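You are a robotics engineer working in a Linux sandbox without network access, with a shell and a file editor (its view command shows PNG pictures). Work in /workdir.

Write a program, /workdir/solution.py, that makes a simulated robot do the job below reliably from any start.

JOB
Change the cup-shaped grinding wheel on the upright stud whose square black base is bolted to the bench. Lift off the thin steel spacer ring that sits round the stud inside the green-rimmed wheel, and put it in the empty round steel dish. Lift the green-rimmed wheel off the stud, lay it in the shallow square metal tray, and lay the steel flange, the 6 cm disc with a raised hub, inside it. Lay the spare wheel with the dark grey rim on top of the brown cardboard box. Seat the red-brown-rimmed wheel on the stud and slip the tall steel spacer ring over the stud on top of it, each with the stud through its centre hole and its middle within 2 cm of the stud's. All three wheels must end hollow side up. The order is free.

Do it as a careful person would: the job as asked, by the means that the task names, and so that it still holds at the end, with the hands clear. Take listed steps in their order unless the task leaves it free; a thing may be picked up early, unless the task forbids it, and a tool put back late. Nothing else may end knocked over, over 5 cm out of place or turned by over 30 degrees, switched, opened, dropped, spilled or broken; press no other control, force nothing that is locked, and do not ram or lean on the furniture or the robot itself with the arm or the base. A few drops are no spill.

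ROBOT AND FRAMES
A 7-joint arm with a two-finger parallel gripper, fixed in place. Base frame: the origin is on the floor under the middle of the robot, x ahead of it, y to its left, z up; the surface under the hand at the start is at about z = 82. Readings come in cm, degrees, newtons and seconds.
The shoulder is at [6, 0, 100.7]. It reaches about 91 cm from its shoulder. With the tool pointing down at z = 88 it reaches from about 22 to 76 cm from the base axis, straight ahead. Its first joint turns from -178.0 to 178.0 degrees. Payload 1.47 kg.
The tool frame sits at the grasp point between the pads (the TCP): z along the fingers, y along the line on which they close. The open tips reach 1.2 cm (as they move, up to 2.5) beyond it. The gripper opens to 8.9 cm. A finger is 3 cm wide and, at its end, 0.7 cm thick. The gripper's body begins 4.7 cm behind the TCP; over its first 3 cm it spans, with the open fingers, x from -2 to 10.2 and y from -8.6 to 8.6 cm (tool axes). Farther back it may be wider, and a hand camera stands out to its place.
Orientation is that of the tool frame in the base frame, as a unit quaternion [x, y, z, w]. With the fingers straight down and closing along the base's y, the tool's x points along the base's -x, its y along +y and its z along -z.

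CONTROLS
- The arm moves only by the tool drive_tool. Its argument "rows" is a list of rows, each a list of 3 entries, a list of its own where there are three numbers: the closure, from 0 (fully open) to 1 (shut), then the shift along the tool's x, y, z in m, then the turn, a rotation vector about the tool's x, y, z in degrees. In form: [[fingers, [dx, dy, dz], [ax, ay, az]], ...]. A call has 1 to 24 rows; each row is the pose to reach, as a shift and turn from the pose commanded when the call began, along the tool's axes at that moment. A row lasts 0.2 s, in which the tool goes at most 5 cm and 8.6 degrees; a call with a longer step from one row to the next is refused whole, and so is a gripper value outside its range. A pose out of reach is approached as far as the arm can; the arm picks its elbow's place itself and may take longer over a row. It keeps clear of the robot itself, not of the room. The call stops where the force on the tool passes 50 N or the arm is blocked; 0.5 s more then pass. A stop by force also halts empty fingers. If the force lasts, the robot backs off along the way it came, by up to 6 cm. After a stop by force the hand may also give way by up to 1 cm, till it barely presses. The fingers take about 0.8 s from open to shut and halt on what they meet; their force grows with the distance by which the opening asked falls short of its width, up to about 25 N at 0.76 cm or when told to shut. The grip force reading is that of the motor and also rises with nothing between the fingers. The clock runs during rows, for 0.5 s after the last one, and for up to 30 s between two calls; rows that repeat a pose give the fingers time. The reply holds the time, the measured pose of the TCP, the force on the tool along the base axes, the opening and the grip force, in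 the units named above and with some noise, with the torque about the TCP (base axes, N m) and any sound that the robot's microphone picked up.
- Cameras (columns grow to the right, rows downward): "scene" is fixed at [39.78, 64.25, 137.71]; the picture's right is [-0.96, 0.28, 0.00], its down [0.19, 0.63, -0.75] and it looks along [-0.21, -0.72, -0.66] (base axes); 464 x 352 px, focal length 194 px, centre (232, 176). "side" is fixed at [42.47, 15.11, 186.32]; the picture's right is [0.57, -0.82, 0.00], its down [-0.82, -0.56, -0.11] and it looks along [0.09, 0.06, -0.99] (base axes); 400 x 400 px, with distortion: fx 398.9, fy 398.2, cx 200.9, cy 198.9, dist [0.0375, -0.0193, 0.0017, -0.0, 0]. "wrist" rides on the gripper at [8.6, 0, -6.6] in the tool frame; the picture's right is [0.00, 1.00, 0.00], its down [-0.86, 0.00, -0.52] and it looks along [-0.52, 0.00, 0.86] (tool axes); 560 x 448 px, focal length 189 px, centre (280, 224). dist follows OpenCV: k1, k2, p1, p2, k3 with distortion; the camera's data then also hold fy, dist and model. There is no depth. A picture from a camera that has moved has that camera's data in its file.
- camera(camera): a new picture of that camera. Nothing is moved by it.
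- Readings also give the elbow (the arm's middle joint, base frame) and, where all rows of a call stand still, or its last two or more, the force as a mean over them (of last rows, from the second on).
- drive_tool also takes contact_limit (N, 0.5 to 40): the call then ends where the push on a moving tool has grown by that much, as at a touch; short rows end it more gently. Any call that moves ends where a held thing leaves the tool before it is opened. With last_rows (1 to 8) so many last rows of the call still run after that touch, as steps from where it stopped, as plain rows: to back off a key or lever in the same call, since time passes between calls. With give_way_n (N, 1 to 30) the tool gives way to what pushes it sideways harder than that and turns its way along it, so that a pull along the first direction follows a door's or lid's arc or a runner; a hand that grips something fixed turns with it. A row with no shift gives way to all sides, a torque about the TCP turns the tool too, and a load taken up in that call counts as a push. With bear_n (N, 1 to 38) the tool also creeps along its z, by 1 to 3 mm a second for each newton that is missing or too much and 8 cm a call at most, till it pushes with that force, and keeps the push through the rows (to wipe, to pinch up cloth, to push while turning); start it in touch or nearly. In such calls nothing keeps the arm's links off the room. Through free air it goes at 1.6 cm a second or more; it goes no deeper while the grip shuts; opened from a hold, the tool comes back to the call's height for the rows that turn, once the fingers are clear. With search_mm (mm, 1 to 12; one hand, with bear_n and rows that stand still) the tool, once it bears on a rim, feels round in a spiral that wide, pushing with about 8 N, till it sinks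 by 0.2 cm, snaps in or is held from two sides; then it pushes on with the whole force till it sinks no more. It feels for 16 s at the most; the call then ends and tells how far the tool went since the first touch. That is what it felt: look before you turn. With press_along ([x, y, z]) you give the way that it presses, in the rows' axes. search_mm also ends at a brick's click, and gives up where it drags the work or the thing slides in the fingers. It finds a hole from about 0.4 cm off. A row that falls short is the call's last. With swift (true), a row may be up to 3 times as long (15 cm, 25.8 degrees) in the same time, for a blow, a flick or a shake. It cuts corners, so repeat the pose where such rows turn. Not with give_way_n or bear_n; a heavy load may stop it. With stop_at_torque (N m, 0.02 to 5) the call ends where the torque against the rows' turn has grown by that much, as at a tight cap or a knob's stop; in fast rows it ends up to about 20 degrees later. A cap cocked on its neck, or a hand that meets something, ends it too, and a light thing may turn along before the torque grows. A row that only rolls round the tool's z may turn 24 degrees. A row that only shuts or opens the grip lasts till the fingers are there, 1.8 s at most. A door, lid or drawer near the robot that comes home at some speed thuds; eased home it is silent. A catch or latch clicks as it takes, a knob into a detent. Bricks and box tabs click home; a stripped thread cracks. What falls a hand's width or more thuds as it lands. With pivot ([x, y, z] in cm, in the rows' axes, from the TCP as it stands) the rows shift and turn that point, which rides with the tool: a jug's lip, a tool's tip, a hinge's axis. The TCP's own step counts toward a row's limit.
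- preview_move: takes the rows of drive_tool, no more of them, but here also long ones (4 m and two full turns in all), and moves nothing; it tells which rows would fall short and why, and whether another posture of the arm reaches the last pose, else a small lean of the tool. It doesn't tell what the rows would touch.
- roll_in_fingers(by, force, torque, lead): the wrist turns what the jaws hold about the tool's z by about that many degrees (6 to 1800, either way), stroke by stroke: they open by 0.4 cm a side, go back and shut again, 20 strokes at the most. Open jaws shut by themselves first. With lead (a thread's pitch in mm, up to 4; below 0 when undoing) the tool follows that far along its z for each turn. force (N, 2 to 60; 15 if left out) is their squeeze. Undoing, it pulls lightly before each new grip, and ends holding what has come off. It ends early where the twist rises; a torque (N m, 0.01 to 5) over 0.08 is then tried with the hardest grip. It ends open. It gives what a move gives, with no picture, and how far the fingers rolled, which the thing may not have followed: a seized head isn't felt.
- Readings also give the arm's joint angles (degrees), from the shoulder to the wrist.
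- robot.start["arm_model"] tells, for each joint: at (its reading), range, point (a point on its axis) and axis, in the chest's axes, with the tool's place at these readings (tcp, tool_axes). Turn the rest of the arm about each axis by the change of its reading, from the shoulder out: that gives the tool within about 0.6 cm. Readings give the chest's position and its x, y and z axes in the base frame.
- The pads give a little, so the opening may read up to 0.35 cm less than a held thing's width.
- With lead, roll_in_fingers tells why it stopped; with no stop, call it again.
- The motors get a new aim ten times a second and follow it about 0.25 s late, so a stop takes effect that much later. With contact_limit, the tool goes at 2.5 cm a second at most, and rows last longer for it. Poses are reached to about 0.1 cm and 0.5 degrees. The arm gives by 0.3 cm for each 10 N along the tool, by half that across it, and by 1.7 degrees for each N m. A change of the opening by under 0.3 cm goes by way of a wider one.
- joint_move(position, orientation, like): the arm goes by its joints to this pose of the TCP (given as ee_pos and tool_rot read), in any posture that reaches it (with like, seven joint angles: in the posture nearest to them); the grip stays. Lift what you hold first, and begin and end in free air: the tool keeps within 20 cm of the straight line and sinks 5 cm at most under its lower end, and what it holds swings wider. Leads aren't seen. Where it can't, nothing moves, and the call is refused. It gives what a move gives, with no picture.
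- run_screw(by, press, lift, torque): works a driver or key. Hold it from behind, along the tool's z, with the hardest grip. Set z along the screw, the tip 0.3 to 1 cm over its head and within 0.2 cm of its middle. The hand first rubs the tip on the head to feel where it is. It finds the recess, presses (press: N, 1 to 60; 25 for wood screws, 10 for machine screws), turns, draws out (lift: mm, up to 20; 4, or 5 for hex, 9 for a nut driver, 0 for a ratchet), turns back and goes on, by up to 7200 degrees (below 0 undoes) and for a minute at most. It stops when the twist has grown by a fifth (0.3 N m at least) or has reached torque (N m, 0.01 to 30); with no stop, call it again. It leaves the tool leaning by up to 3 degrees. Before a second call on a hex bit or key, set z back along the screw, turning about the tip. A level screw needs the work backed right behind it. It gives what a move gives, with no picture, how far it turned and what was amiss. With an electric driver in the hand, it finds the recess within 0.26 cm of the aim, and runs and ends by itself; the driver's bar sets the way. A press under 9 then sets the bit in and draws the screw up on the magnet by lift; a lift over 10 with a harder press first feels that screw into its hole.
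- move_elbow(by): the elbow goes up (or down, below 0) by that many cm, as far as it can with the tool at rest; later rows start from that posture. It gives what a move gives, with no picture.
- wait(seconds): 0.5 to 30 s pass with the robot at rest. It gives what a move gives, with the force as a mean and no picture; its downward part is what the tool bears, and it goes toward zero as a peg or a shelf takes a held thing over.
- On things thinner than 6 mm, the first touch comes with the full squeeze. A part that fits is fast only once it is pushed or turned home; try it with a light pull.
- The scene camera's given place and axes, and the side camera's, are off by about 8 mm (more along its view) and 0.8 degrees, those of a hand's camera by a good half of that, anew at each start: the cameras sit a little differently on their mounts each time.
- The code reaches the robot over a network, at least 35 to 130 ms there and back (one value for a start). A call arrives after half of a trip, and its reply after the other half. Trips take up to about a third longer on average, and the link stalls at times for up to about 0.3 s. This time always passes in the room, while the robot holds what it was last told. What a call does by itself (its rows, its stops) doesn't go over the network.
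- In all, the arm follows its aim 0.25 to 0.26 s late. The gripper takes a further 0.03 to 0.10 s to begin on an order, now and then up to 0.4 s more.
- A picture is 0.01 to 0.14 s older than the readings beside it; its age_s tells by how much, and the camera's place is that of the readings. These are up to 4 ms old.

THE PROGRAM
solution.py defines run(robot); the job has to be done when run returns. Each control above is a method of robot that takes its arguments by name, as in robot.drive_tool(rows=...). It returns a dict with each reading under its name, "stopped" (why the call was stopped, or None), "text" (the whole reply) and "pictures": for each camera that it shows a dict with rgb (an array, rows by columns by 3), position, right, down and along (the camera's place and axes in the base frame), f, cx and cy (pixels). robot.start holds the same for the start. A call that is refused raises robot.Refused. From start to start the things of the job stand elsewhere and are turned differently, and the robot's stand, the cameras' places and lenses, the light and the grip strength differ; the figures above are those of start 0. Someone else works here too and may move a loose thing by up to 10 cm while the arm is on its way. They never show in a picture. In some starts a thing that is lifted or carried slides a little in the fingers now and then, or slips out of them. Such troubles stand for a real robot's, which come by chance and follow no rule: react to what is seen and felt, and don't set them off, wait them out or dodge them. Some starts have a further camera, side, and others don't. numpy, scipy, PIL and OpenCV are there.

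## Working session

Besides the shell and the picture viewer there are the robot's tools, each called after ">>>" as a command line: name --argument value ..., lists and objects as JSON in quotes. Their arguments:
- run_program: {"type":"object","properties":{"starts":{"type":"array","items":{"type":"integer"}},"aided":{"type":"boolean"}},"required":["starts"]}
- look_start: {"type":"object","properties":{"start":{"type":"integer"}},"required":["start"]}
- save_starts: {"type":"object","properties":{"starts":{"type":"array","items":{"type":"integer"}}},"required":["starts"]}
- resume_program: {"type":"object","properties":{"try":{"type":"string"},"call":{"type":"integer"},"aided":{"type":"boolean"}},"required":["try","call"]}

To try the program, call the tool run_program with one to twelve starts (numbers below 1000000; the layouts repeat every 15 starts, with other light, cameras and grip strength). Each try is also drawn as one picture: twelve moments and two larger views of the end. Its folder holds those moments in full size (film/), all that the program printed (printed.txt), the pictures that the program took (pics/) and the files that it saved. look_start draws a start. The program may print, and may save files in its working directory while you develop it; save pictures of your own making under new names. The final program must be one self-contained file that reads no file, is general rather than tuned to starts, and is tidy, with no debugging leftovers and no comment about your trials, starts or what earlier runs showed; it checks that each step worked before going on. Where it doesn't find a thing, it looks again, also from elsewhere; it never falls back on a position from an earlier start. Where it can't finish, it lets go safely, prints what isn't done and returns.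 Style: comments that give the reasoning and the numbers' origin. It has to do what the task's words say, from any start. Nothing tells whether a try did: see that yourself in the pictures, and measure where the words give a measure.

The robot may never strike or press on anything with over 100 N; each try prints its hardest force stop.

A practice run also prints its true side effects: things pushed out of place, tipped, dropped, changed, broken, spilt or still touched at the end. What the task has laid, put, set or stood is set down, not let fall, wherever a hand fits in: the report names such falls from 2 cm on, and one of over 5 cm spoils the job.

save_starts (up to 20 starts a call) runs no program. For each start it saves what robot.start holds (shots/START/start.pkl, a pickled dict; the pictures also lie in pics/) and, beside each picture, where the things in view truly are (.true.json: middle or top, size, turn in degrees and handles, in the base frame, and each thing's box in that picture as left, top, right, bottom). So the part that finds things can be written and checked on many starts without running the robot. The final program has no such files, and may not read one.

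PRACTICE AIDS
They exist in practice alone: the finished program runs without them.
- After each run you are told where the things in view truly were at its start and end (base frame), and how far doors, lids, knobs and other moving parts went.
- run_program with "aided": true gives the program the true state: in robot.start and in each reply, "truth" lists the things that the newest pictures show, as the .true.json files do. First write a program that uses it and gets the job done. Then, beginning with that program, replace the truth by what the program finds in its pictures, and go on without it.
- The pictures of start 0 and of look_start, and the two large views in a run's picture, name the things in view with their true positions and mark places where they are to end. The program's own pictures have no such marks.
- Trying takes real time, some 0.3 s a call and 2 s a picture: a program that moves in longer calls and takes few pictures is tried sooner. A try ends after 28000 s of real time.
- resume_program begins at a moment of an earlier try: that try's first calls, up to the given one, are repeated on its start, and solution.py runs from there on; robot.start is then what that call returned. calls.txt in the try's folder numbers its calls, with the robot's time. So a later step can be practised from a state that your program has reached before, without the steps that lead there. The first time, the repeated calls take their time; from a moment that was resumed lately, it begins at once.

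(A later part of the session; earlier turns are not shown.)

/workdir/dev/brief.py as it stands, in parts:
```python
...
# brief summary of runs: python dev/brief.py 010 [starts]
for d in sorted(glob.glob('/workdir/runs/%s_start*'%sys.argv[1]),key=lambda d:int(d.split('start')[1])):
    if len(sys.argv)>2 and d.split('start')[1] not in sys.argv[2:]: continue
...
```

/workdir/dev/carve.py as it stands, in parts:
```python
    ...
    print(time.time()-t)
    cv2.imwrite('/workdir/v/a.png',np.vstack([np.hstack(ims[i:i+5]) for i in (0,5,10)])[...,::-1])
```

>>> run_program --starts '[1001,1002,1003,1004,1005,1006,1007,1008,1009,1010,1011,1012]'

```text
start 1001: the program ran to its end; ended at 405 s after 244 calls; force stops 0; side effects: none; picture: runs/025_start1001/film.png
truly, at the start (base frame, cm): spacer ring middle [71.0, 25.0, 87.3], turned -90.0 degrees; steel parts dish middle [52.0, -8.5, 84.1], turned 168.0 degrees; cup wheel middle [71.0, 25.0, 87.6], turned -90.0 degrees; weighing tray middle [51.0, 32.0, 82.9], turned 174.0 degrees; wheel flange middle [42.1, 11.5, 82.8], turned -150.0 degrees; cup wheel middle [26.3, 16.9, 83.6], turned -81.0 degrees; wheel box middle [27.4, 36.5, 84.2], turned 82.0 degrees; cup wheel middle [61.2, 10.6, 83.6], turned 25.0 degrees; mounting stud seat top [71.0, 25.0, 86.0], turned -90.0 degrees; spacer ring middle [76.5, 15.3, 83.0], turned -87.0 degrees
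truly, at the end (base frame, cm): spacer ring middle [51.9, -8.4, 83.8], turned -121.0 degrees; steel parts dish middle [52.0, -8.5, 84.1], turned 168.0 degrees; cup wheel middle [50.8, 32.2, 84.0], turned -47.0 degrees; weighing tray middle [51.0, 32.0, 82.9], turned 174.0 degrees; wheel flange middle [50.7, 32.1, 84.1], turned -129.0 degrees; cup wheel middle [27.6, 36.5, 88.1], turned -76.0 degrees; wheel box middle [27.4, 36.5, 84.2], turned 82.0 degrees; cup wheel middle [71.0, 25.0, 87.6], turned 8.0 degrees; mounting stud seat top [71.0, 25.0, 86.0], turned -90.0 degrees; spacer ring middle [71.0, 25.0, 87.9], turned -45.0 degrees; left bench drawer middle [37.3, 31.0, 70.9], slid to 0.0 (shut 0.0, open 36.0); felt dauber middle [35.0, 63.0, 86.2], turned -90.0 degrees; sponge middle [53.5, 47.2, 83.6]
truly, parts that move: degreaser bottle trigger turns from 0 (shut) to 20 (open) degrees: -0 at the start, -0 to -0 on the way, -0 at the end; near grinder main switch turns from 0 (shut) to 90 (open) degrees: 0 at the start, 0 to 0 on the way, 0 at the end; near grinder emergency stop slides from 0 (shut) to 7 (open) mm: 0 at the start, 0 to 0 on the way, 0 at the end; left bench drawer slides from 0 (shut) to 360 (open) mm: 0 at the start, 0 to 0 on the way, 0 at the end
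All six parts were seen in their places.

start 1002: the program ran to its end; ended at 356 s after 231 calls; force stops 0; side effects: none; picture: runs/025_start1002/film.png
truly, at the start (base frame, cm): spacer ring middle [71.0, 25.0, 87.3], turned -90.0 degrees; steel parts dish middle [28.2, 14.5, 84.1], turned 170.0 degrees; cup wheel middle [71.0, 25.0, 87.6], turned -90.0 degrees; weighing tray middle [62.1, 37.7, 82.9], turned 2.0 degrees; wheel flange middle [50.5, 21.6, 82.8], turned -162.0 degrees; cup wheel middle [24.2, 27.2, 83.6], turned -177.0 degrees; wheel box middle [31.1, 46.3, 84.2], turned -118.0 degrees; cup wheel middle [42.6, -4.1, 83.6], turned -95.0 degrees; mounting stud seat top [71.0, 25.0, 86.0], turned -90.0 degrees; spacer ring middle [59.4, 20.6, 83.0], turned 21.0 degrees; knurled flange nut middle [68.1, -1.0, 84.4], turned -90.0 degrees; left bench drawer middle [37.3, 31.0, 70.9], slid to 0.0 (shut 0.0, open 36.0)
truly, at the end (base frame, cm): spacer ring middle [28.1, 14.6, 83.8], turned -62.0 degrees; steel parts dish middle [28.2, 14.5, 84.1], turned 170.0 degrees; cup wheel middle [62.3, 37.5, 84.0], turned -95.0 degrees; weighing tray middle [62.1, 37.7, 82.9], turned 2.0 degrees; wheel flange middle [62.4, 37.6, 84.1], turned -154.0 degrees; cup wheel middle [31.1, 46.3, 88.1], turned -173.0 degrees; wheel box middle [31.1, 46.3, 84.2], turned -118.0 degrees; cup wheel middle [71.0, 25.0, 87.6], turned -39.0 degrees; mounting stud seat top [71.0, 25.0, 86.0], turned -90.0 degrees; spacer ring middle [71.0, 25.0, 87.9], turned 6.0 degrees; felt dauber middle [35.0, 63.0, 86.2], turned -90.0 degrees; sponge middle [48.6, 52.0, 83.6]; left bench drawer middle [37.3, 31.0, 70.9], slid to 0.0 (shut 0.0, open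 36.0); degreaser bottle middle [35.0, 72.8, 93.2], turned -90.0 degrees; oil pad tin middle [63.1, 52.0, 83.5], turned -90.0 degrees
truly, parts that move: left bench drawer slides from 0 (shut) to 360 (open) mm: 0 at the start, 0 to 0 on the way, 0 at the end; near grinder main switch turns from 0 (shut) to 90 (open) degrees: 0 at the start, 0 to 0 on the way, 0 at the end; near grinder lamp switch turns from 0 (shut) to 60 (open) degrees: 0 at the start, 0 to 0 on the way, 0 at the end; near grinder emergency stop slides from 0 (shut) to 7 (open) mm: 0 at the start, 0 to 0 on the way, 0 at the end
All six parts were seen in their places.

start 1003: the program ran to its end; ended at 408 s after 258 calls; force stops 0; side effects: none; picture: runs/025_start1003/film.png
truly, at the start (base frame, cm): spacer ring middle [71.0, 25.0, 87.3], turned -90.0 degrees; steel parts dish middle [30.0, -6.1, 84.1], turned -19.0 degrees; cup wheel middle [71.0, 25.0, 87.6], turned -90.0 degrees; weighing tray middle [51.5, 36.6, 82.9], turned -77.0 degrees; wheel flange middle [57.8, 18.9, 82.8], turned -174.0 degrees; cup wheel middle [29.5, 10.9, 83.6], turned -48.0 degrees; wheel box middle [27.8, 48.5, 84.2], turned 24.0 degrees; cup wheel middle [52.4, -3.6, 83.6], turned -121.0 degrees; mounting stud seat top [71.0, 25.0, 86.0], turned -90.0 degrees; spacer ring middle [47.2, 9.0, 83.0], turned -49.0 degrees; setting block middle [60.6, -18.0, 83.2], turned -86.0 degrees; bolt middle [43.1, -42.5, 82.9], turned -95.0 degrees; bolt middle [46.3, -43.3, 82.9], turned -87.0 degrees; wire brush middle [57.6, -32.0, 84.0], turned -15.0 degrees
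truly, at the end (base frame, cm): spacer ring middle [30.0, -5.9, 83.8], turned -166.0 degrees; steel parts dish middle [30.0, -6.1, 84.1], turned -19.0 degrees; cup wheel middle [51.7, 36.5, 84.0], turned -81.0 degrees; weighing tray middle [51.5, 36.6, 82.9], turned -77.0 degrees; wheel flange middle [51.8, 36.5, 84.1], turned -156.0 degrees; cup wheel middle [27.8, 48.6, 88.1], turned 38.0 degrees; wheel box middle [27.8, 48.5, 84.2], turned 24.0 degrees; cup wheel middle [71.0, 25.0, 87.6], turned -67.0 degrees; mounting stud seat top [71.0, 25.0, 86.0], turned -90.0 degrees; spacer ring middle [71.0, 25.0, 87.9], turned -25.0 degrees; felt dauber middle [35.0, 63.0, 86.2], turned -90.0 degrees; sponge middle [46.1, 52.0, 83.6]; degreaser bottle middle [35.0, 72.8, 93.2], turned -90.0 degrees; degreaser bottle trigger middle [35.0, 75.9, 100.0], turned to -0.0 degrees (shut 0.0, open 20.0); left bench drawer middle [37.3, 31.0, 70.9], slid to 0.0 (shut 0.0, open 36.0); oil pad tin middle [60.6, 52.0, 83.5], turned -90.0 degrees
truly, parts that move: degreaser bottle trigger turns from 0 (shut) to 20 (open) degrees: -0 at the start, -0 to -0 on the way, -0 at the end; left bench drawer slides from 0 (shut) to 360 (open) mm: 0 at the start, 0 to 0 on the way, 0 at the end; near grinder emergency stop slides from 0 (shut) to 7 (open) mm: 0 at the start, 0 to 0 on the way, 0 at the end
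red-brown-rimmed wheel: it slipped out of the fingers
All six parts were seen in their places.

start 1004: the program ran to its end; ended at 372 s after 239 calls; force stops 0; side effects: none; picture: runs/025_start1004/film.png
truly, at the start (base frame, cm): spacer ring middle [71.0, 25.0, 87.3], turned -90.0 degrees; steel parts dish middle [52.0, -13.6, 84.1], turned -16.0 degrees; cup wheel middle [71.0, 25.0, 87.6], turned -90.0 degrees; weighing tray middle [55.0, 34.7, 82.9], turned -90.0 degrees; wheel flange middle [35.6, 3.1, 82.8], turned 4.0 degrees; cup wheel middle [39.9, 20.1, 83.6], turned 34.0 degrees; wheel box middle [33.8, 35.9, 84.2], turned 113.0 degrees; cup wheel middle [47.3, 3.7, 83.6], turned 43.0 degrees; mounting stud seat top [71.0, 25.0, 86.0], turned -90.0 degrees; spacer ring middle [72.1, 4.1, 83.0], turned 120.0 degrees
truly, at the end (base frame, cm): spacer ring middle [51.9, -13.5, 83.8], turned -123.0 degrees; steel parts dish middle [52.0, -13.6, 84.1], turned -16.0 degrees; cup wheel middle [55.2, 34.6, 84.0], turned -90.0 degrees; weighing tray middle [55.0, 34.7, 82.9], turned -90.0 degrees; wheel flange middle [55.3, 34.5, 84.1], turned 20.0 degrees; cup wheel middle [33.7, 35.9, 88.1], turned 56.0 degrees; wheel box middle [33.8, 35.9, 84.2], turned 113.0 degrees; cup wheel middle [71.0, 25.0, 87.6], turned 87.0 degrees; mounting stud seat top [71.0, 25.0, 86.0], turned -90.0 degrees; spacer ring middle [71.0, 25.0, 87.9], turned 135.0 degrees; left bench drawer middle [37.3, 31.0, 70.9], slid to 0.0 (shut 0.0, open 36.0); sponge middle [53.5, 47.7, 83.6]; felt dauber middle [35.0, 63.0, 86.2], turned -90.0 degrees
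truly, parts that move: left bench drawer slides from 0 (shut) to 360 (open) mm: 0 at the start, 0 to 0 on the way, 0 at the end; near grinder main switch turns from 0 (shut) to 90 (open) degrees: 0 at the start, 0 to 0 on the way, 0 at the end; near grinder start button slides from 0 (shut) to 4 (open) mm: -0 at the start, -0 to -0 on the way, -0 at the end; near grinder lamp switch turns from 0 (shut) to 60 (open) degrees: 0 at the start, 0 to 0 on the way, 0 at the end; near grinder emergency stop slides from 0 (shut) to 7 (open) mm: 0 at the start, 0 to 0 on the way, 0 at the end
All six parts were seen in their places.

start 1005: the program ran to its end; ended at 468 s after 289 calls; force stops 0; side effects: none; picture: runs/025_start1005/film.png
truly, at the start (base frame, cm): spacer ring middle [71.0, 25.0, 87.3], turned -90.0 degrees; steel parts dish middle [29.0, 8.4, 84.1], turned 153.0 degrees; cup wheel middle [71.0, 25.0, 87.6], turned -90.0 degrees; weighing tray middle [44.3, 36.7, 82.9], turned 171.0 degrees; wheel flange middle [35.6, 24.4, 82.8], turned 103.0 degrees; cup wheel middle [23.8, 25.0, 83.6], turned -90.0 degrees; wheel box middle [25.5, 40.3, 84.2], turned -108.0 degrees; cup wheel middle [47.7, 14.7, 83.6], turned -178.0 degrees; mounting stud seat top [71.0, 25.0, 86.0], turned -90.0 degrees; spacer ring middle [57.3, 41.8, 83.0], turned -57.0 degrees; sponge middle [44.3, 52.0, 83.6]
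truly, at the end (base frame, cm): spacer ring middle [28.8, 8.3, 83.8], turned -91.0 degrees; steel parts dish middle [29.0, 8.4, 84.1], turned 153.0 degrees; cup wheel middle [44.4, 36.4, 84.0], turned -109.0 degrees; weighing tray middle [44.3, 36.7, 82.9], turned 171.0 degrees; wheel flange middle [44.4, 36.5, 84.1], turned 115.0 degrees; cup wheel middle [25.6, 40.3, 88.1], turned -101.0 degrees; wheel box middle [25.5, 40.3, 84.2], turned -108.0 degrees; cup wheel middle [71.0, 25.0, 87.6], turned -145.0 degrees; mounting stud seat top [71.0, 25.0, 86.0], turned -90.0 degrees; spacer ring middle [71.0, 25.0, 87.9], turned -64.0 degrees; sponge middle [44.3, 52.0, 83.6]; left bench drawer middle [37.3, 31.0, 70.9], slid to 0.0 (shut 0.0, open 36.0); felt dauber middle [35.0, 63.0, 86.2], turned -90.0 degrees; degreaser bottle middle [35.0, 72.8, 93.2], turned -90.0 degrees; degreaser bottle trigger middle [35.0, 75.9, 100.0], turned to -0.0 degrees (shut 0.0, open 20.0); oil pad tin middle [58.8, 52.0, 83.5], turned -90.0 degrees
truly, parts that move: degreaser bottle trigger turns from 0 (shut) to 20 (open) degrees: -0 at the start, -0 to -0 on the way, -0 at the end; near grinder main switch turns from 0 (shut) to 90 (open) degrees: 0 at the start, 0 to 0 on the way, 0 at the end; near grinder lamp switch turns from 0 (shut) to 60 (open) degrees: 0 at the start, 0 to 0 on the way, 0 at the end; left bench drawer slides from 0 (shut) to 360 (open) mm: 0 at the start, 0 to 0 on the way, 0 at the end; near grinder emergency stop slides from 0 (shut) to 7 (open) mm: 0 at the start, 0 to 0 on the way, 0 at the end
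flange: it isn't to be seen where it was
tall ring: it slipped out of the fingers
All six parts were seen in their places.

start 1006: the program ran to its end; ended at 359 s after 227 calls; force stops 0; side effects: none; picture: runs/025_start1006/film.png
truly, at the start (base frame, cm): spacer ring middle [71.0, 25.0, 87.3], turned -90.0 degrees; steel parts dish middle [33.5, -5.6, 84.1], turned -140.0 degrees; cup wheel middle [71.0, 25.0, 87.6], turned -90.0 degrees; weighing tray middle [31.5, 27.5, 82.9], turned 76.0 degrees; wheel flange middle [43.4, 10.2, 82.8], turned 76.0 degrees; cup wheel middle [26.8, 12.9, 83.6], turned -85.0 degrees; wheel box middle [40.8, 47.6, 84.2], turned 67.0 degrees; cup wheel middle [57.6, -8.5, 83.6], turned -172.0 degrees; mounting stud seat top [71.0, 25.0, 86.0], turned -90.0 degrees; spacer ring middle [65.4, 5.8, 83.0], turned -164.0 degrees; bolt middle [50.5, -49.4, 82.9], turned -95.0 degrees; setting block middle [68.0, -24.9, 83.2], turned -86.0 degrees
truly, at the end (base frame, cm): spacer ring middle [33.5, -5.7, 83.8], turned -62.0 degrees; steel parts dish middle [33.5, -5.6, 84.1], turned -140.0 degrees; cup wheel middle [31.3, 27.8, 84.0], turned -51.0 degrees; weighing tray middle [31.5, 27.5, 82.9], turned 76.0 degrees; wheel flange middle [31.4, 27.7, 84.1], turned 108.0 degrees; cup wheel middle [40.8, 47.6, 88.1], turned -93.0 degrees; wheel box middle [40.8, 47.6, 84.2], turned 67.0 degrees; cup wheel middle [71.0, 25.0, 87.6], turned -113.0 degrees; mounting stud seat top [71.0, 25.0, 86.0], turned -90.0 degrees; spacer ring middle [71.0, 25.0, 87.9], turned -130.0 degrees; sponge middle [53.5, 45.1, 83.6]; felt dauber middle [35.0, 63.0, 86.2], turned -90.0 degrees; degreaser bottle middle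 [35.0, 72.8, 93.2], turned -90.0 degrees; left bench drawer middle [37.3, 31.0, 70.9], slid to 0.0 (shut 0.0, open 36.0); oil pad tin middle [68.0, 45.1, 83.5], turned -90.0 degrees; measuring jug middle [68.0, 61.1, 89.2], turned 110.0 degrees
truly, parts that move: left bench drawer slides from 0 (shut) to 360 (open) mm: 0 at the start, 0 to 0 on the way, 0 at the end; near grinder main switch turns from 0 (shut) to 90 (open) degrees: 0 at the start, 0 to 0 on the way, 0 at the end; near grinder emergency stop slides from 0 (shut) to 7 (open) mm: 0 at the start, 0 to 0 on the way, 0 at the end
All six parts were seen in their places.

start 1007: the program ran to its end; ended at 381 s after 248 calls; force stops 0; side effects: none; picture: runs/025_start1007/film.png
truly, at the start (base frame, cm): spacer ring middle [71.0, 25.0, 87.3], turned -90.0 degrees; steel parts dish middle [43.2, 14.6, 84.1], turned 93.0 degrees; cup wheel middle [71.0, 25.0, 87.6], turned -90.0 degrees; weighing tray middle [55.0, 41.6, 82.9], turned -90.0 degrees; wheel flange middle [53.3, 26.6, 82.8], turned 113.0 degrees; cup wheel middle [24.9, 21.0, 83.6], turned -19.0 degrees; wheel box middle [30.0, 50.5, 84.2], turned 36.0 degrees; cup wheel middle [63.9, -1.3, 83.6], turned -92.0 degrees; mounting stud seat top [71.0, 25.0, 86.0], turned -90.0 degrees; spacer ring middle [68.7, 36.8, 83.0], turned 98.0 degrees
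truly, at the end (base frame, cm): spacer ring middle [43.1, 14.6, 83.8], turned -85.0 degrees; steel parts dish middle [43.2, 14.6, 84.1], turned 93.0 degrees; cup wheel middle [55.3, 41.4, 84.0], turned -98.0 degrees; weighing tray middle [55.0, 41.6, 82.9], turned -90.0 degrees; wheel flange middle [55.4, 41.5, 84.1], turned 122.0 degrees; cup wheel middle [30.0, 50.5, 88.1], turned -3.0 degrees; wheel box middle [30.0, 50.5, 84.2], turned 36.0 degrees; cup wheel middle [71.0, 25.0, 87.6], turned -43.0 degrees; mounting stud seat top [71.0, 25.0, 86.0], turned -90.0 degrees; spacer ring middle [71.0, 25.0, 87.9], turned 97.0 degrees; felt dauber middle [35.0, 63.0, 86.2], turned -90.0 degrees; degreaser bottle middle [35.0, 72.8, 93.2], turned -90.0 degrees; sponge middle [53.5, 54.6, 83.6]
truly, parts that move: left bench drawer slides from 0 (shut) to 360 (open) mm: 0 at the start, 0 to 0 on the way, 0 at the end; near grinder main switch turns from 0 (shut) to 90 (open) degrees: 0 at the start, 0 to 0 on the way, 0 at the end; near grinder lamp switch turns from 0 (shut) to 60 (open) degrees: 0 at the start, 0 to 0 on the way, 0 at the end; near grinder emergency stop slides from 0 (shut) to 7 (open) mm: 0 at the start, 0 to 0 on the way, 0 at the end
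All six parts were seen in their places.

start 1008: the program ran to its end; ended at 447 s after 272 calls; force stops 0; side effects: none; picture: runs/025_start1008/film.png
truly, at the start (base frame, cm): spacer ring middle [74.9, 25.5, 87.3], turned -45.0 degrees; steel parts dish middle [77.4, -17.2, 84.1], turned -103.0 degrees; cup wheel middle [74.9, 25.5, 87.6], turned -45.0 degrees; weighing tray middle [53.6, 20.4, 82.9], turned 84.0 degrees; wheel flange middle [64.6, 10.7, 82.8], turned -166.0 degrees; cup wheel middle [52.6, -12.0, 83.6], turned -167.0 degrees; wheel box middle [32.2, 7.1, 84.2], turned 166.0 degrees; cup wheel middle [77.0, 5.8, 83.6], turned -120.0 degrees; mounting stud seat top [74.9, 25.5, 86.0], turned -45.0 degrees; spacer ring middle [65.2, 40.2, 83.0], turned -44.0 degrees; degreaser bottle trigger middle [13.5, 36.0, 100.0], turned to -0.0 degrees (shut 0.0, open 20.0); degreaser bottle middle [15.6, 33.8, 93.2], turned -45.0 degrees; felt dauber middle [22.6, 26.9, 86.2], turned -45.0 degrees; sponge middle [46.2, 34.9, 83.6]; measuring jug middle [45.1, 56.4, 89.2], turned 155.0 degrees; oil pad tin middle [56.4, 45.1, 83.5], turned -45.0 degrees
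truly, at the end (base frame, cm): spacer ring middle [77.3, -17.0, 83.8], turned -79.0 degrees; steel parts dish middle [77.4, -17.2, 84.1], turned -103.0 degrees; cup wheel middle [53.7, 20.3, 84.0], turned -83.0 degrees; weighing tray middle [53.6, 20.4, 82.9], turned 84.0 degrees; wheel flange middle [53.8, 20.3, 84.1], turned -154.0 degrees; cup wheel middle [32.3, 7.2, 88.1], turned -140.0 degrees; wheel box middle [32.2, 7.1, 84.2], turned 166.0 degrees; cup wheel middle [74.9, 25.5, 87.6], turned -60.0 degrees; mounting stud seat top [74.9, 25.5, 86.0], turned -45.0 degrees; spacer ring middle [74.9, 25.5, 87.9], turned -56.0 degrees; felt dauber middle [22.6, 26.9, 86.2], turned -45.0 degrees; degreaser bottle middle [15.6, 33.8, 93.2], turned -45.0 degrees; degreaser bottle trigger middle [13.5, 36.0, 100.0], turned to -0.0 degrees (shut 0.0, open 20.0); left bench drawer middle [46.8, 5.9, 70.9], slid to 0.0 (shut 0.0, open 36.0); sponge middle [46.2, 34.9, 83.6]
truly, parts that move: degreaser bottle trigger turns from 0 (shut) to 20 (open) degrees: -0 at the start, -0 to -0 on the way, -0 at the end; left bench drawer slides from 0 (shut) to 360 (open) mm: 0 at the start, 0 to 0 on the way, 0 at the end
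red-brown-rimmed wheel: it slipped out of the fingers
All six parts were seen in their places.

start 1009: the program ran to its end; ended at 368 s after 228 calls; force stops 0; side effects: none; picture: runs/025_start1009/film.png
truly, at the start (base frame, cm): spacer ring middle [71.0, 25.0, 87.3], turned -90.0 degrees; steel parts dish middle [42.2, -14.2, 84.1], turned -57.0 degrees; cup wheel middle [71.0, 25.0, 87.6], turned -90.0 degrees; weighing tray middle [57.0, 35.7, 82.9], turned -9.0 degrees; wheel flange middle [43.8, 23.3, 82.8], turned 130.0 degrees; cup wheel middle [24.7, 21.3, 83.6], turned -105.0 degrees; wheel box middle [32.0, 45.3, 84.2], turned -86.0 degrees; cup wheel middle [60.9, 14.0, 83.6], turned 168.0 degrees; mounting stud seat top [71.0, 25.0, 86.0], turned -90.0 degrees; spacer ring middle [47.4, 2.8, 83.0], turned 147.0 degrees
truly, at the end (base frame, cm): spacer ring middle [42.2, -14.1, 83.8], turned -132.0 degrees; steel parts dish middle [42.2, -14.2, 84.1], turned -57.0 degrees; cup wheel middle [56.7, 35.9, 84.0], turned -48.0 degrees; weighing tray middle [57.0, 35.7, 82.9], turned -9.0 degrees; wheel flange middle [56.7, 36.0, 84.1], turned 135.0 degrees; cup wheel middle [32.1, 45.3, 88.1], turned -94.0 degrees; wheel box middle [32.0, 45.3, 84.2], turned -86.0 degrees; cup wheel middle [71.0, 25.0, 87.6], turned 145.0 degrees; mounting stud seat top [71.0, 25.0, 86.0], turned -90.0 degrees; spacer ring middle [71.0, 25.0, 87.9], turned 163.0 degrees; felt dauber middle [35.0, 63.0, 86.2], turned -90.0 degrees; sponge middle [49.9, 52.0, 83.6]; oil pad tin middle [64.4, 52.0, 83.5], turned -90.0 degrees
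truly, parts that move: left bench drawer slides from 0 (shut) to 360 (open) mm: 0 at the start, 0 to 0 on the way, 0 at the end; near grinder main switch turns from 0 (shut) to 90 (open) degrees: 0 at the start, 0 to 0 on the way, 0 at the end; near grinder lamp switch turns from 0 (shut) to 60 (open) degrees: 0 at the start, 0 to 0 on the way, 0 at the end; near grinder start button slides from 0 (shut) to 4 (open) mm: -0 at the start, -0 to -0 on the way, -0 at the end; near grinder emergency stop slides from 0 (shut) to 7 (open) mm: 0 at the start, 0 to 0 on the way, 0 at the end
All six parts were seen in their places.

start 1010: the program ran to its end; ended at 404 s after 251 calls; force stops 0; side effects: none; picture: runs/025_start1010/film.png
truly, at the start (base frame, cm): spacer ring middle [71.0, 25.0, 87.3], turned -90.0 degrees; steel parts dish middle [40.9, 3.8, 84.1], turned 109.0 degrees; cup wheel middle [71.0, 25.0, 87.6], turned -90.0 degrees; weighing tray middle [74.1, 41.9, 82.9], turned 129.0 degrees; wheel flange middle [43.7, 25.3, 82.8], turned -86.0 degrees; cup wheel middle [29.3, 31.1, 83.6], turned -113.0 degrees; wheel box middle [25.7, 48.7, 84.2], turned -161.0 degrees; cup wheel middle [62.9, 4.5, 83.6], turned 5.0 degrees; mounting stud seat top [71.0, 25.0, 86.0], turned -90.0 degrees; spacer ring middle [43.7, 34.3, 83.0], turned -76.0 degrees
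truly, at the end (base frame, cm): spacer ring middle [40.8, 3.9, 83.8], turned -104.0 degrees; steel parts dish middle [40.9, 3.8, 84.1], turned 109.0 degrees; cup wheel middle [74.1, 42.1, 84.0], turned -110.0 degrees; weighing tray middle [74.1, 41.9, 82.9], turned 129.0 degrees; wheel flange middle [74.2, 42.1, 84.1], turned -87.0 degrees; cup wheel middle [25.7, 48.7, 88.1], turned -97.0 degrees; wheel box middle [25.7, 48.7, 84.2], turned -161.0 degrees; cup wheel middle [71.0, 25.0, 87.6], turned 6.0 degrees; mounting stud seat top [71.0, 25.0, 86.0], turned -90.0 degrees; spacer ring middle [71.0, 25.0, 87.9], turned -97.0 degrees; felt dauber middle [35.0, 63.0, 86.2], turned -90.0 degrees; degreaser bottle middle [35.0, 72.8, 93.2], turned -90.0 degrees; left bench drawer middle [37.3, 31.0, 70.9], slid to 0.0 (shut 0.0, open 36.0); sponge middle [53.5, 56.8, 83.6]
truly, parts that move: left bench drawer slides from 0 (shut) to 360 (open) mm: 0 at the start, 0 to 0 on the way, 0 at the end; near grinder main switch turns from 0 (shut) to 90 (open) degrees: 0 at the start, 0 to 0 on the way, 0 at the end; near grinder lamp switch turns from 0 (shut) to 60 (open) degrees: 0 at the start, 0 to 0 on the way, 0 at the end; near grinder emergency stop slides from 0 (shut) to 7 (open) mm: 0 at the start, 0 to 0 on the way, 0 at the end
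red-brown-rimmed wheel: it isn't to be seen where it was
All six parts were seen in their places.

start 1011: the program ran to its end; ended at 422 s after 258 calls; force stops 0; side effects: none; picture: runs/025_start1011/film.png
truly, at the start (base frame, cm): spacer ring middle [71.0, 25.0, 87.3], turned -90.0 degrees; steel parts dish middle [34.0, -13.9, 84.1], turned -22.0 degrees; cup wheel middle [71.0, 25.0, 87.6], turned -90.0 degrees; weighing tray middle [50.9, 39.0, 82.9], turned -90.0 degrees; wheel flange middle [46.0, 14.0, 82.8], turned -100.0 degrees; cup wheel middle [31.1, 26.1, 83.6], turned 180.0 degrees; wheel box middle [27.8, 42.7, 84.2], turned 3.0 degrees; cup wheel middle [57.2, 20.1, 83.6], turned -96.0 degrees; mounting stud seat top [71.0, 25.0, 86.0], turned -90.0 degrees; spacer ring middle [61.0, 30.8, 83.0], turned 76.0 degrees
truly, at the end (base frame, cm): spacer ring middle [33.8, -13.9, 83.8], turned -107.0 degrees; steel parts dish middle [34.0, -13.9, 84.1], turned -22.0 degrees; cup wheel middle [51.1, 38.8, 84.0], turned -101.0 degrees; weighing tray middle [50.9, 39.0, 82.9], turned -90.0 degrees; wheel flange middle [51.1, 38.8, 84.1], turned -75.0 degrees; cup wheel middle [27.8, 42.7, 88.1], turned -162.0 degrees; wheel box middle [27.8, 42.7, 84.2], turned 3.0 degrees; cup wheel middle [71.0, 25.0, 87.6], turned -69.0 degrees; mounting stud seat top [71.0, 25.0, 86.0], turned -90.0 degrees; spacer ring middle [71.0, 25.0, 87.9], turned 110.0 degrees; felt dauber middle [35.0, 63.0, 86.2], turned -90.0 degrees; left bench drawer middle [37.3, 31.0, 70.9], slid to 0.0 (shut 0.0, open 36.0); sponge middle [49.4, 52.0, 83.6]; degreaser bottle middle [35.0, 72.8, 93.2], turned -90.0 degrees
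truly, parts that move: left bench drawer slides from 0 (shut) to 360 (open) mm: 0 at the start, 0 to 0 on the way, 0 at the end; near grinder main switch turns from 0 (shut) to 90 (open) degrees: 0 at the start, 0 to 0 on the way, 0 at the end; near grinder lamp switch turns from 0 (shut) to 60 (open) degrees: 0 at the start, 0 to 0 on the way, 0 at the end; near grinder emergency stop slides from 0 (shut) to 7 (open) mm: 0 at the start, 0 to 0 on the way, 0 at the end
tall ring: it slipped out of the fingers
All six parts were seen in their places.

start 1012: the program ran to its end; ended at 403 s after 248 calls; force stops 0; side effects: none; picture: runs/025_start1012/film.png
truly, at the start (base frame, cm): spacer ring middle [71.0, 25.0, 87.3], turned -90.0 degrees; steel parts dish middle [32.7, -6.7, 84.1], turned 47.0 degrees; cup wheel middle [71.0, 25.0, 87.6], turned -90.0 degrees; weighing tray middle [49.6, 31.9, 82.9], turned -60.0 degrees; wheel flange middle [22.9, 35.8, 82.8], turned -164.0 degrees; cup wheel middle [29.9, 9.2, 83.6], turned 23.0 degrees; wheel box middle [31.6, 47.6, 84.2], turned 84.0 degrees; cup wheel middle [51.6, -0.9, 83.6], turned -8.0 degrees; mounting stud seat top [71.0, 25.0, 86.0], turned -90.0 degrees; spacer ring middle [68.4, 33.2, 83.0], turned 125.0 degrees; felt dauber middle [35.0, 63.0, 86.2], turned -90.0 degrees; sponge middle [46.7, 52.0, 83.6]; degreaser bottle trigger middle [35.0, 75.9, 100.0], turned to -0.0 degrees (shut 0.0, open 20.0); degreaser bottle middle [35.0, 72.8, 93.2], turned -90.0 degrees
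truly, at the end (base frame, cm): spacer ring middle [32.6, -6.6, 83.8], turned -139.0 degrees; steel parts dish middle [32.7, -6.7, 84.1], turned 47.0 degrees; cup wheel middle [49.6, 31.7, 84.0], turned -151.0 degrees; weighing tray middle [49.6, 31.9, 82.9], turned -60.0 degrees; wheel flange middle [49.7, 31.7, 84.1], turned -148.0 degrees; cup wheel middle [31.8, 47.6, 88.1], turned 61.0 degrees; wheel box middle [31.6, 47.6, 84.2], turned 84.0 degrees; cup wheel middle [71.0, 25.0, 87.6], turned 45.0 degrees; mounting stud seat top [71.0, 25.0, 86.0], turned -90.0 degrees; spacer ring middle [71.0, 25.0, 87.9], turned -172.0 degrees; sponge middle [46.7, 52.0, 83.6]; felt dauber middle [35.0, 63.0, 86.2], turned -90.0 degrees; degreaser bottle middle [35.0, 72.8, 93.2], turned -90.0 degrees; left bench drawer middle [37.3, 31.0, 70.9], slid to 0.0 (shut 0.0, open 36.0); oil pad tin middle [61.2, 52.0, 83.5], turned -90.0 degrees; measuring jug middle [61.2, 68.0, 89.2], turned 110.0 degrees
truly, parts that move: degreaser bottle trigger turns from 0 (shut) to 20 (open) degrees: -0 at the start, -0 to -0 on the way, -0 at the end; near grinder main switch turns from 0 (shut) to 90 (open) degrees: 0 at the start, 0 to 0 on the way, 0 at the end; near grinder start button slides from 0 (shut) to 4 (open) mm: -0 at the start, -0 to -0 on the way, -0 at the end; near grinder stop button slides from 0 (shut) to 4 (open) mm: -0 at the start, -0 to -0 on the way, -0 at the end; left bench drawer slides from 0 (shut) to 360 (open) mm: 0 at the start, 0 to 0 on the way, 0 at the end
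grey-rimmed wheel: it isn't to be seen where it was
All six parts were seen in their places.
```

```bash
cd /workdir && ls runs/025_start1001 runs/025_start1001/film | head -40; ls runs/025_start1001/pics | tail -8; cat > dev/ends.py <<'EOF'
import sys,glob,cv2,numpy as np
# python dev/ends.py 025 -> v/a.png : the last five check pictures of each try, cropped
rows=[]
for d in sorted(glob.glob('/workdir/runs/%s_start*'%sys.argv[1])):
    f=sorted(glob.glob(d+'/pics/*wrist.png'))[-6:]
    ims=[cv2.resize(cv2.imread(f[i])[85:225,210:350],(150,150)) for i in (0,2,4,5)]
    r=np.hstack(ims); cv2.putText(r,d.split('start')[-1],(3,14),0,0.5,(0,255,255),2); rows.append(r)
while len(rows)%3: rows.append(0*rows[0])
cv2.imwrite('/workdir/v/a.png',np.vstack([np.hstack(rows[i:i+3]) for i in range(0,len(rows),3)]))
EOF
python dev/ends.py 025
```

```text
runs/025_start1001:
calls.txt
film
film.png
pics
printed.txt
solution.py

runs/025_start1001/film:
00_0s.png
01_18s.png
02_41s.png
03_65s.png
04_110s.png
05_131s.png
06_166s.png
07_195s.png
08_244s.png
09_287s.png
10_361s.png
11_405s.png
271_wrist.json
271_wrist.png
274_wrist.json
274_wrist.png
277_wrist.json
277_wrist.png
281_wrist.json
281_wrist.png
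```

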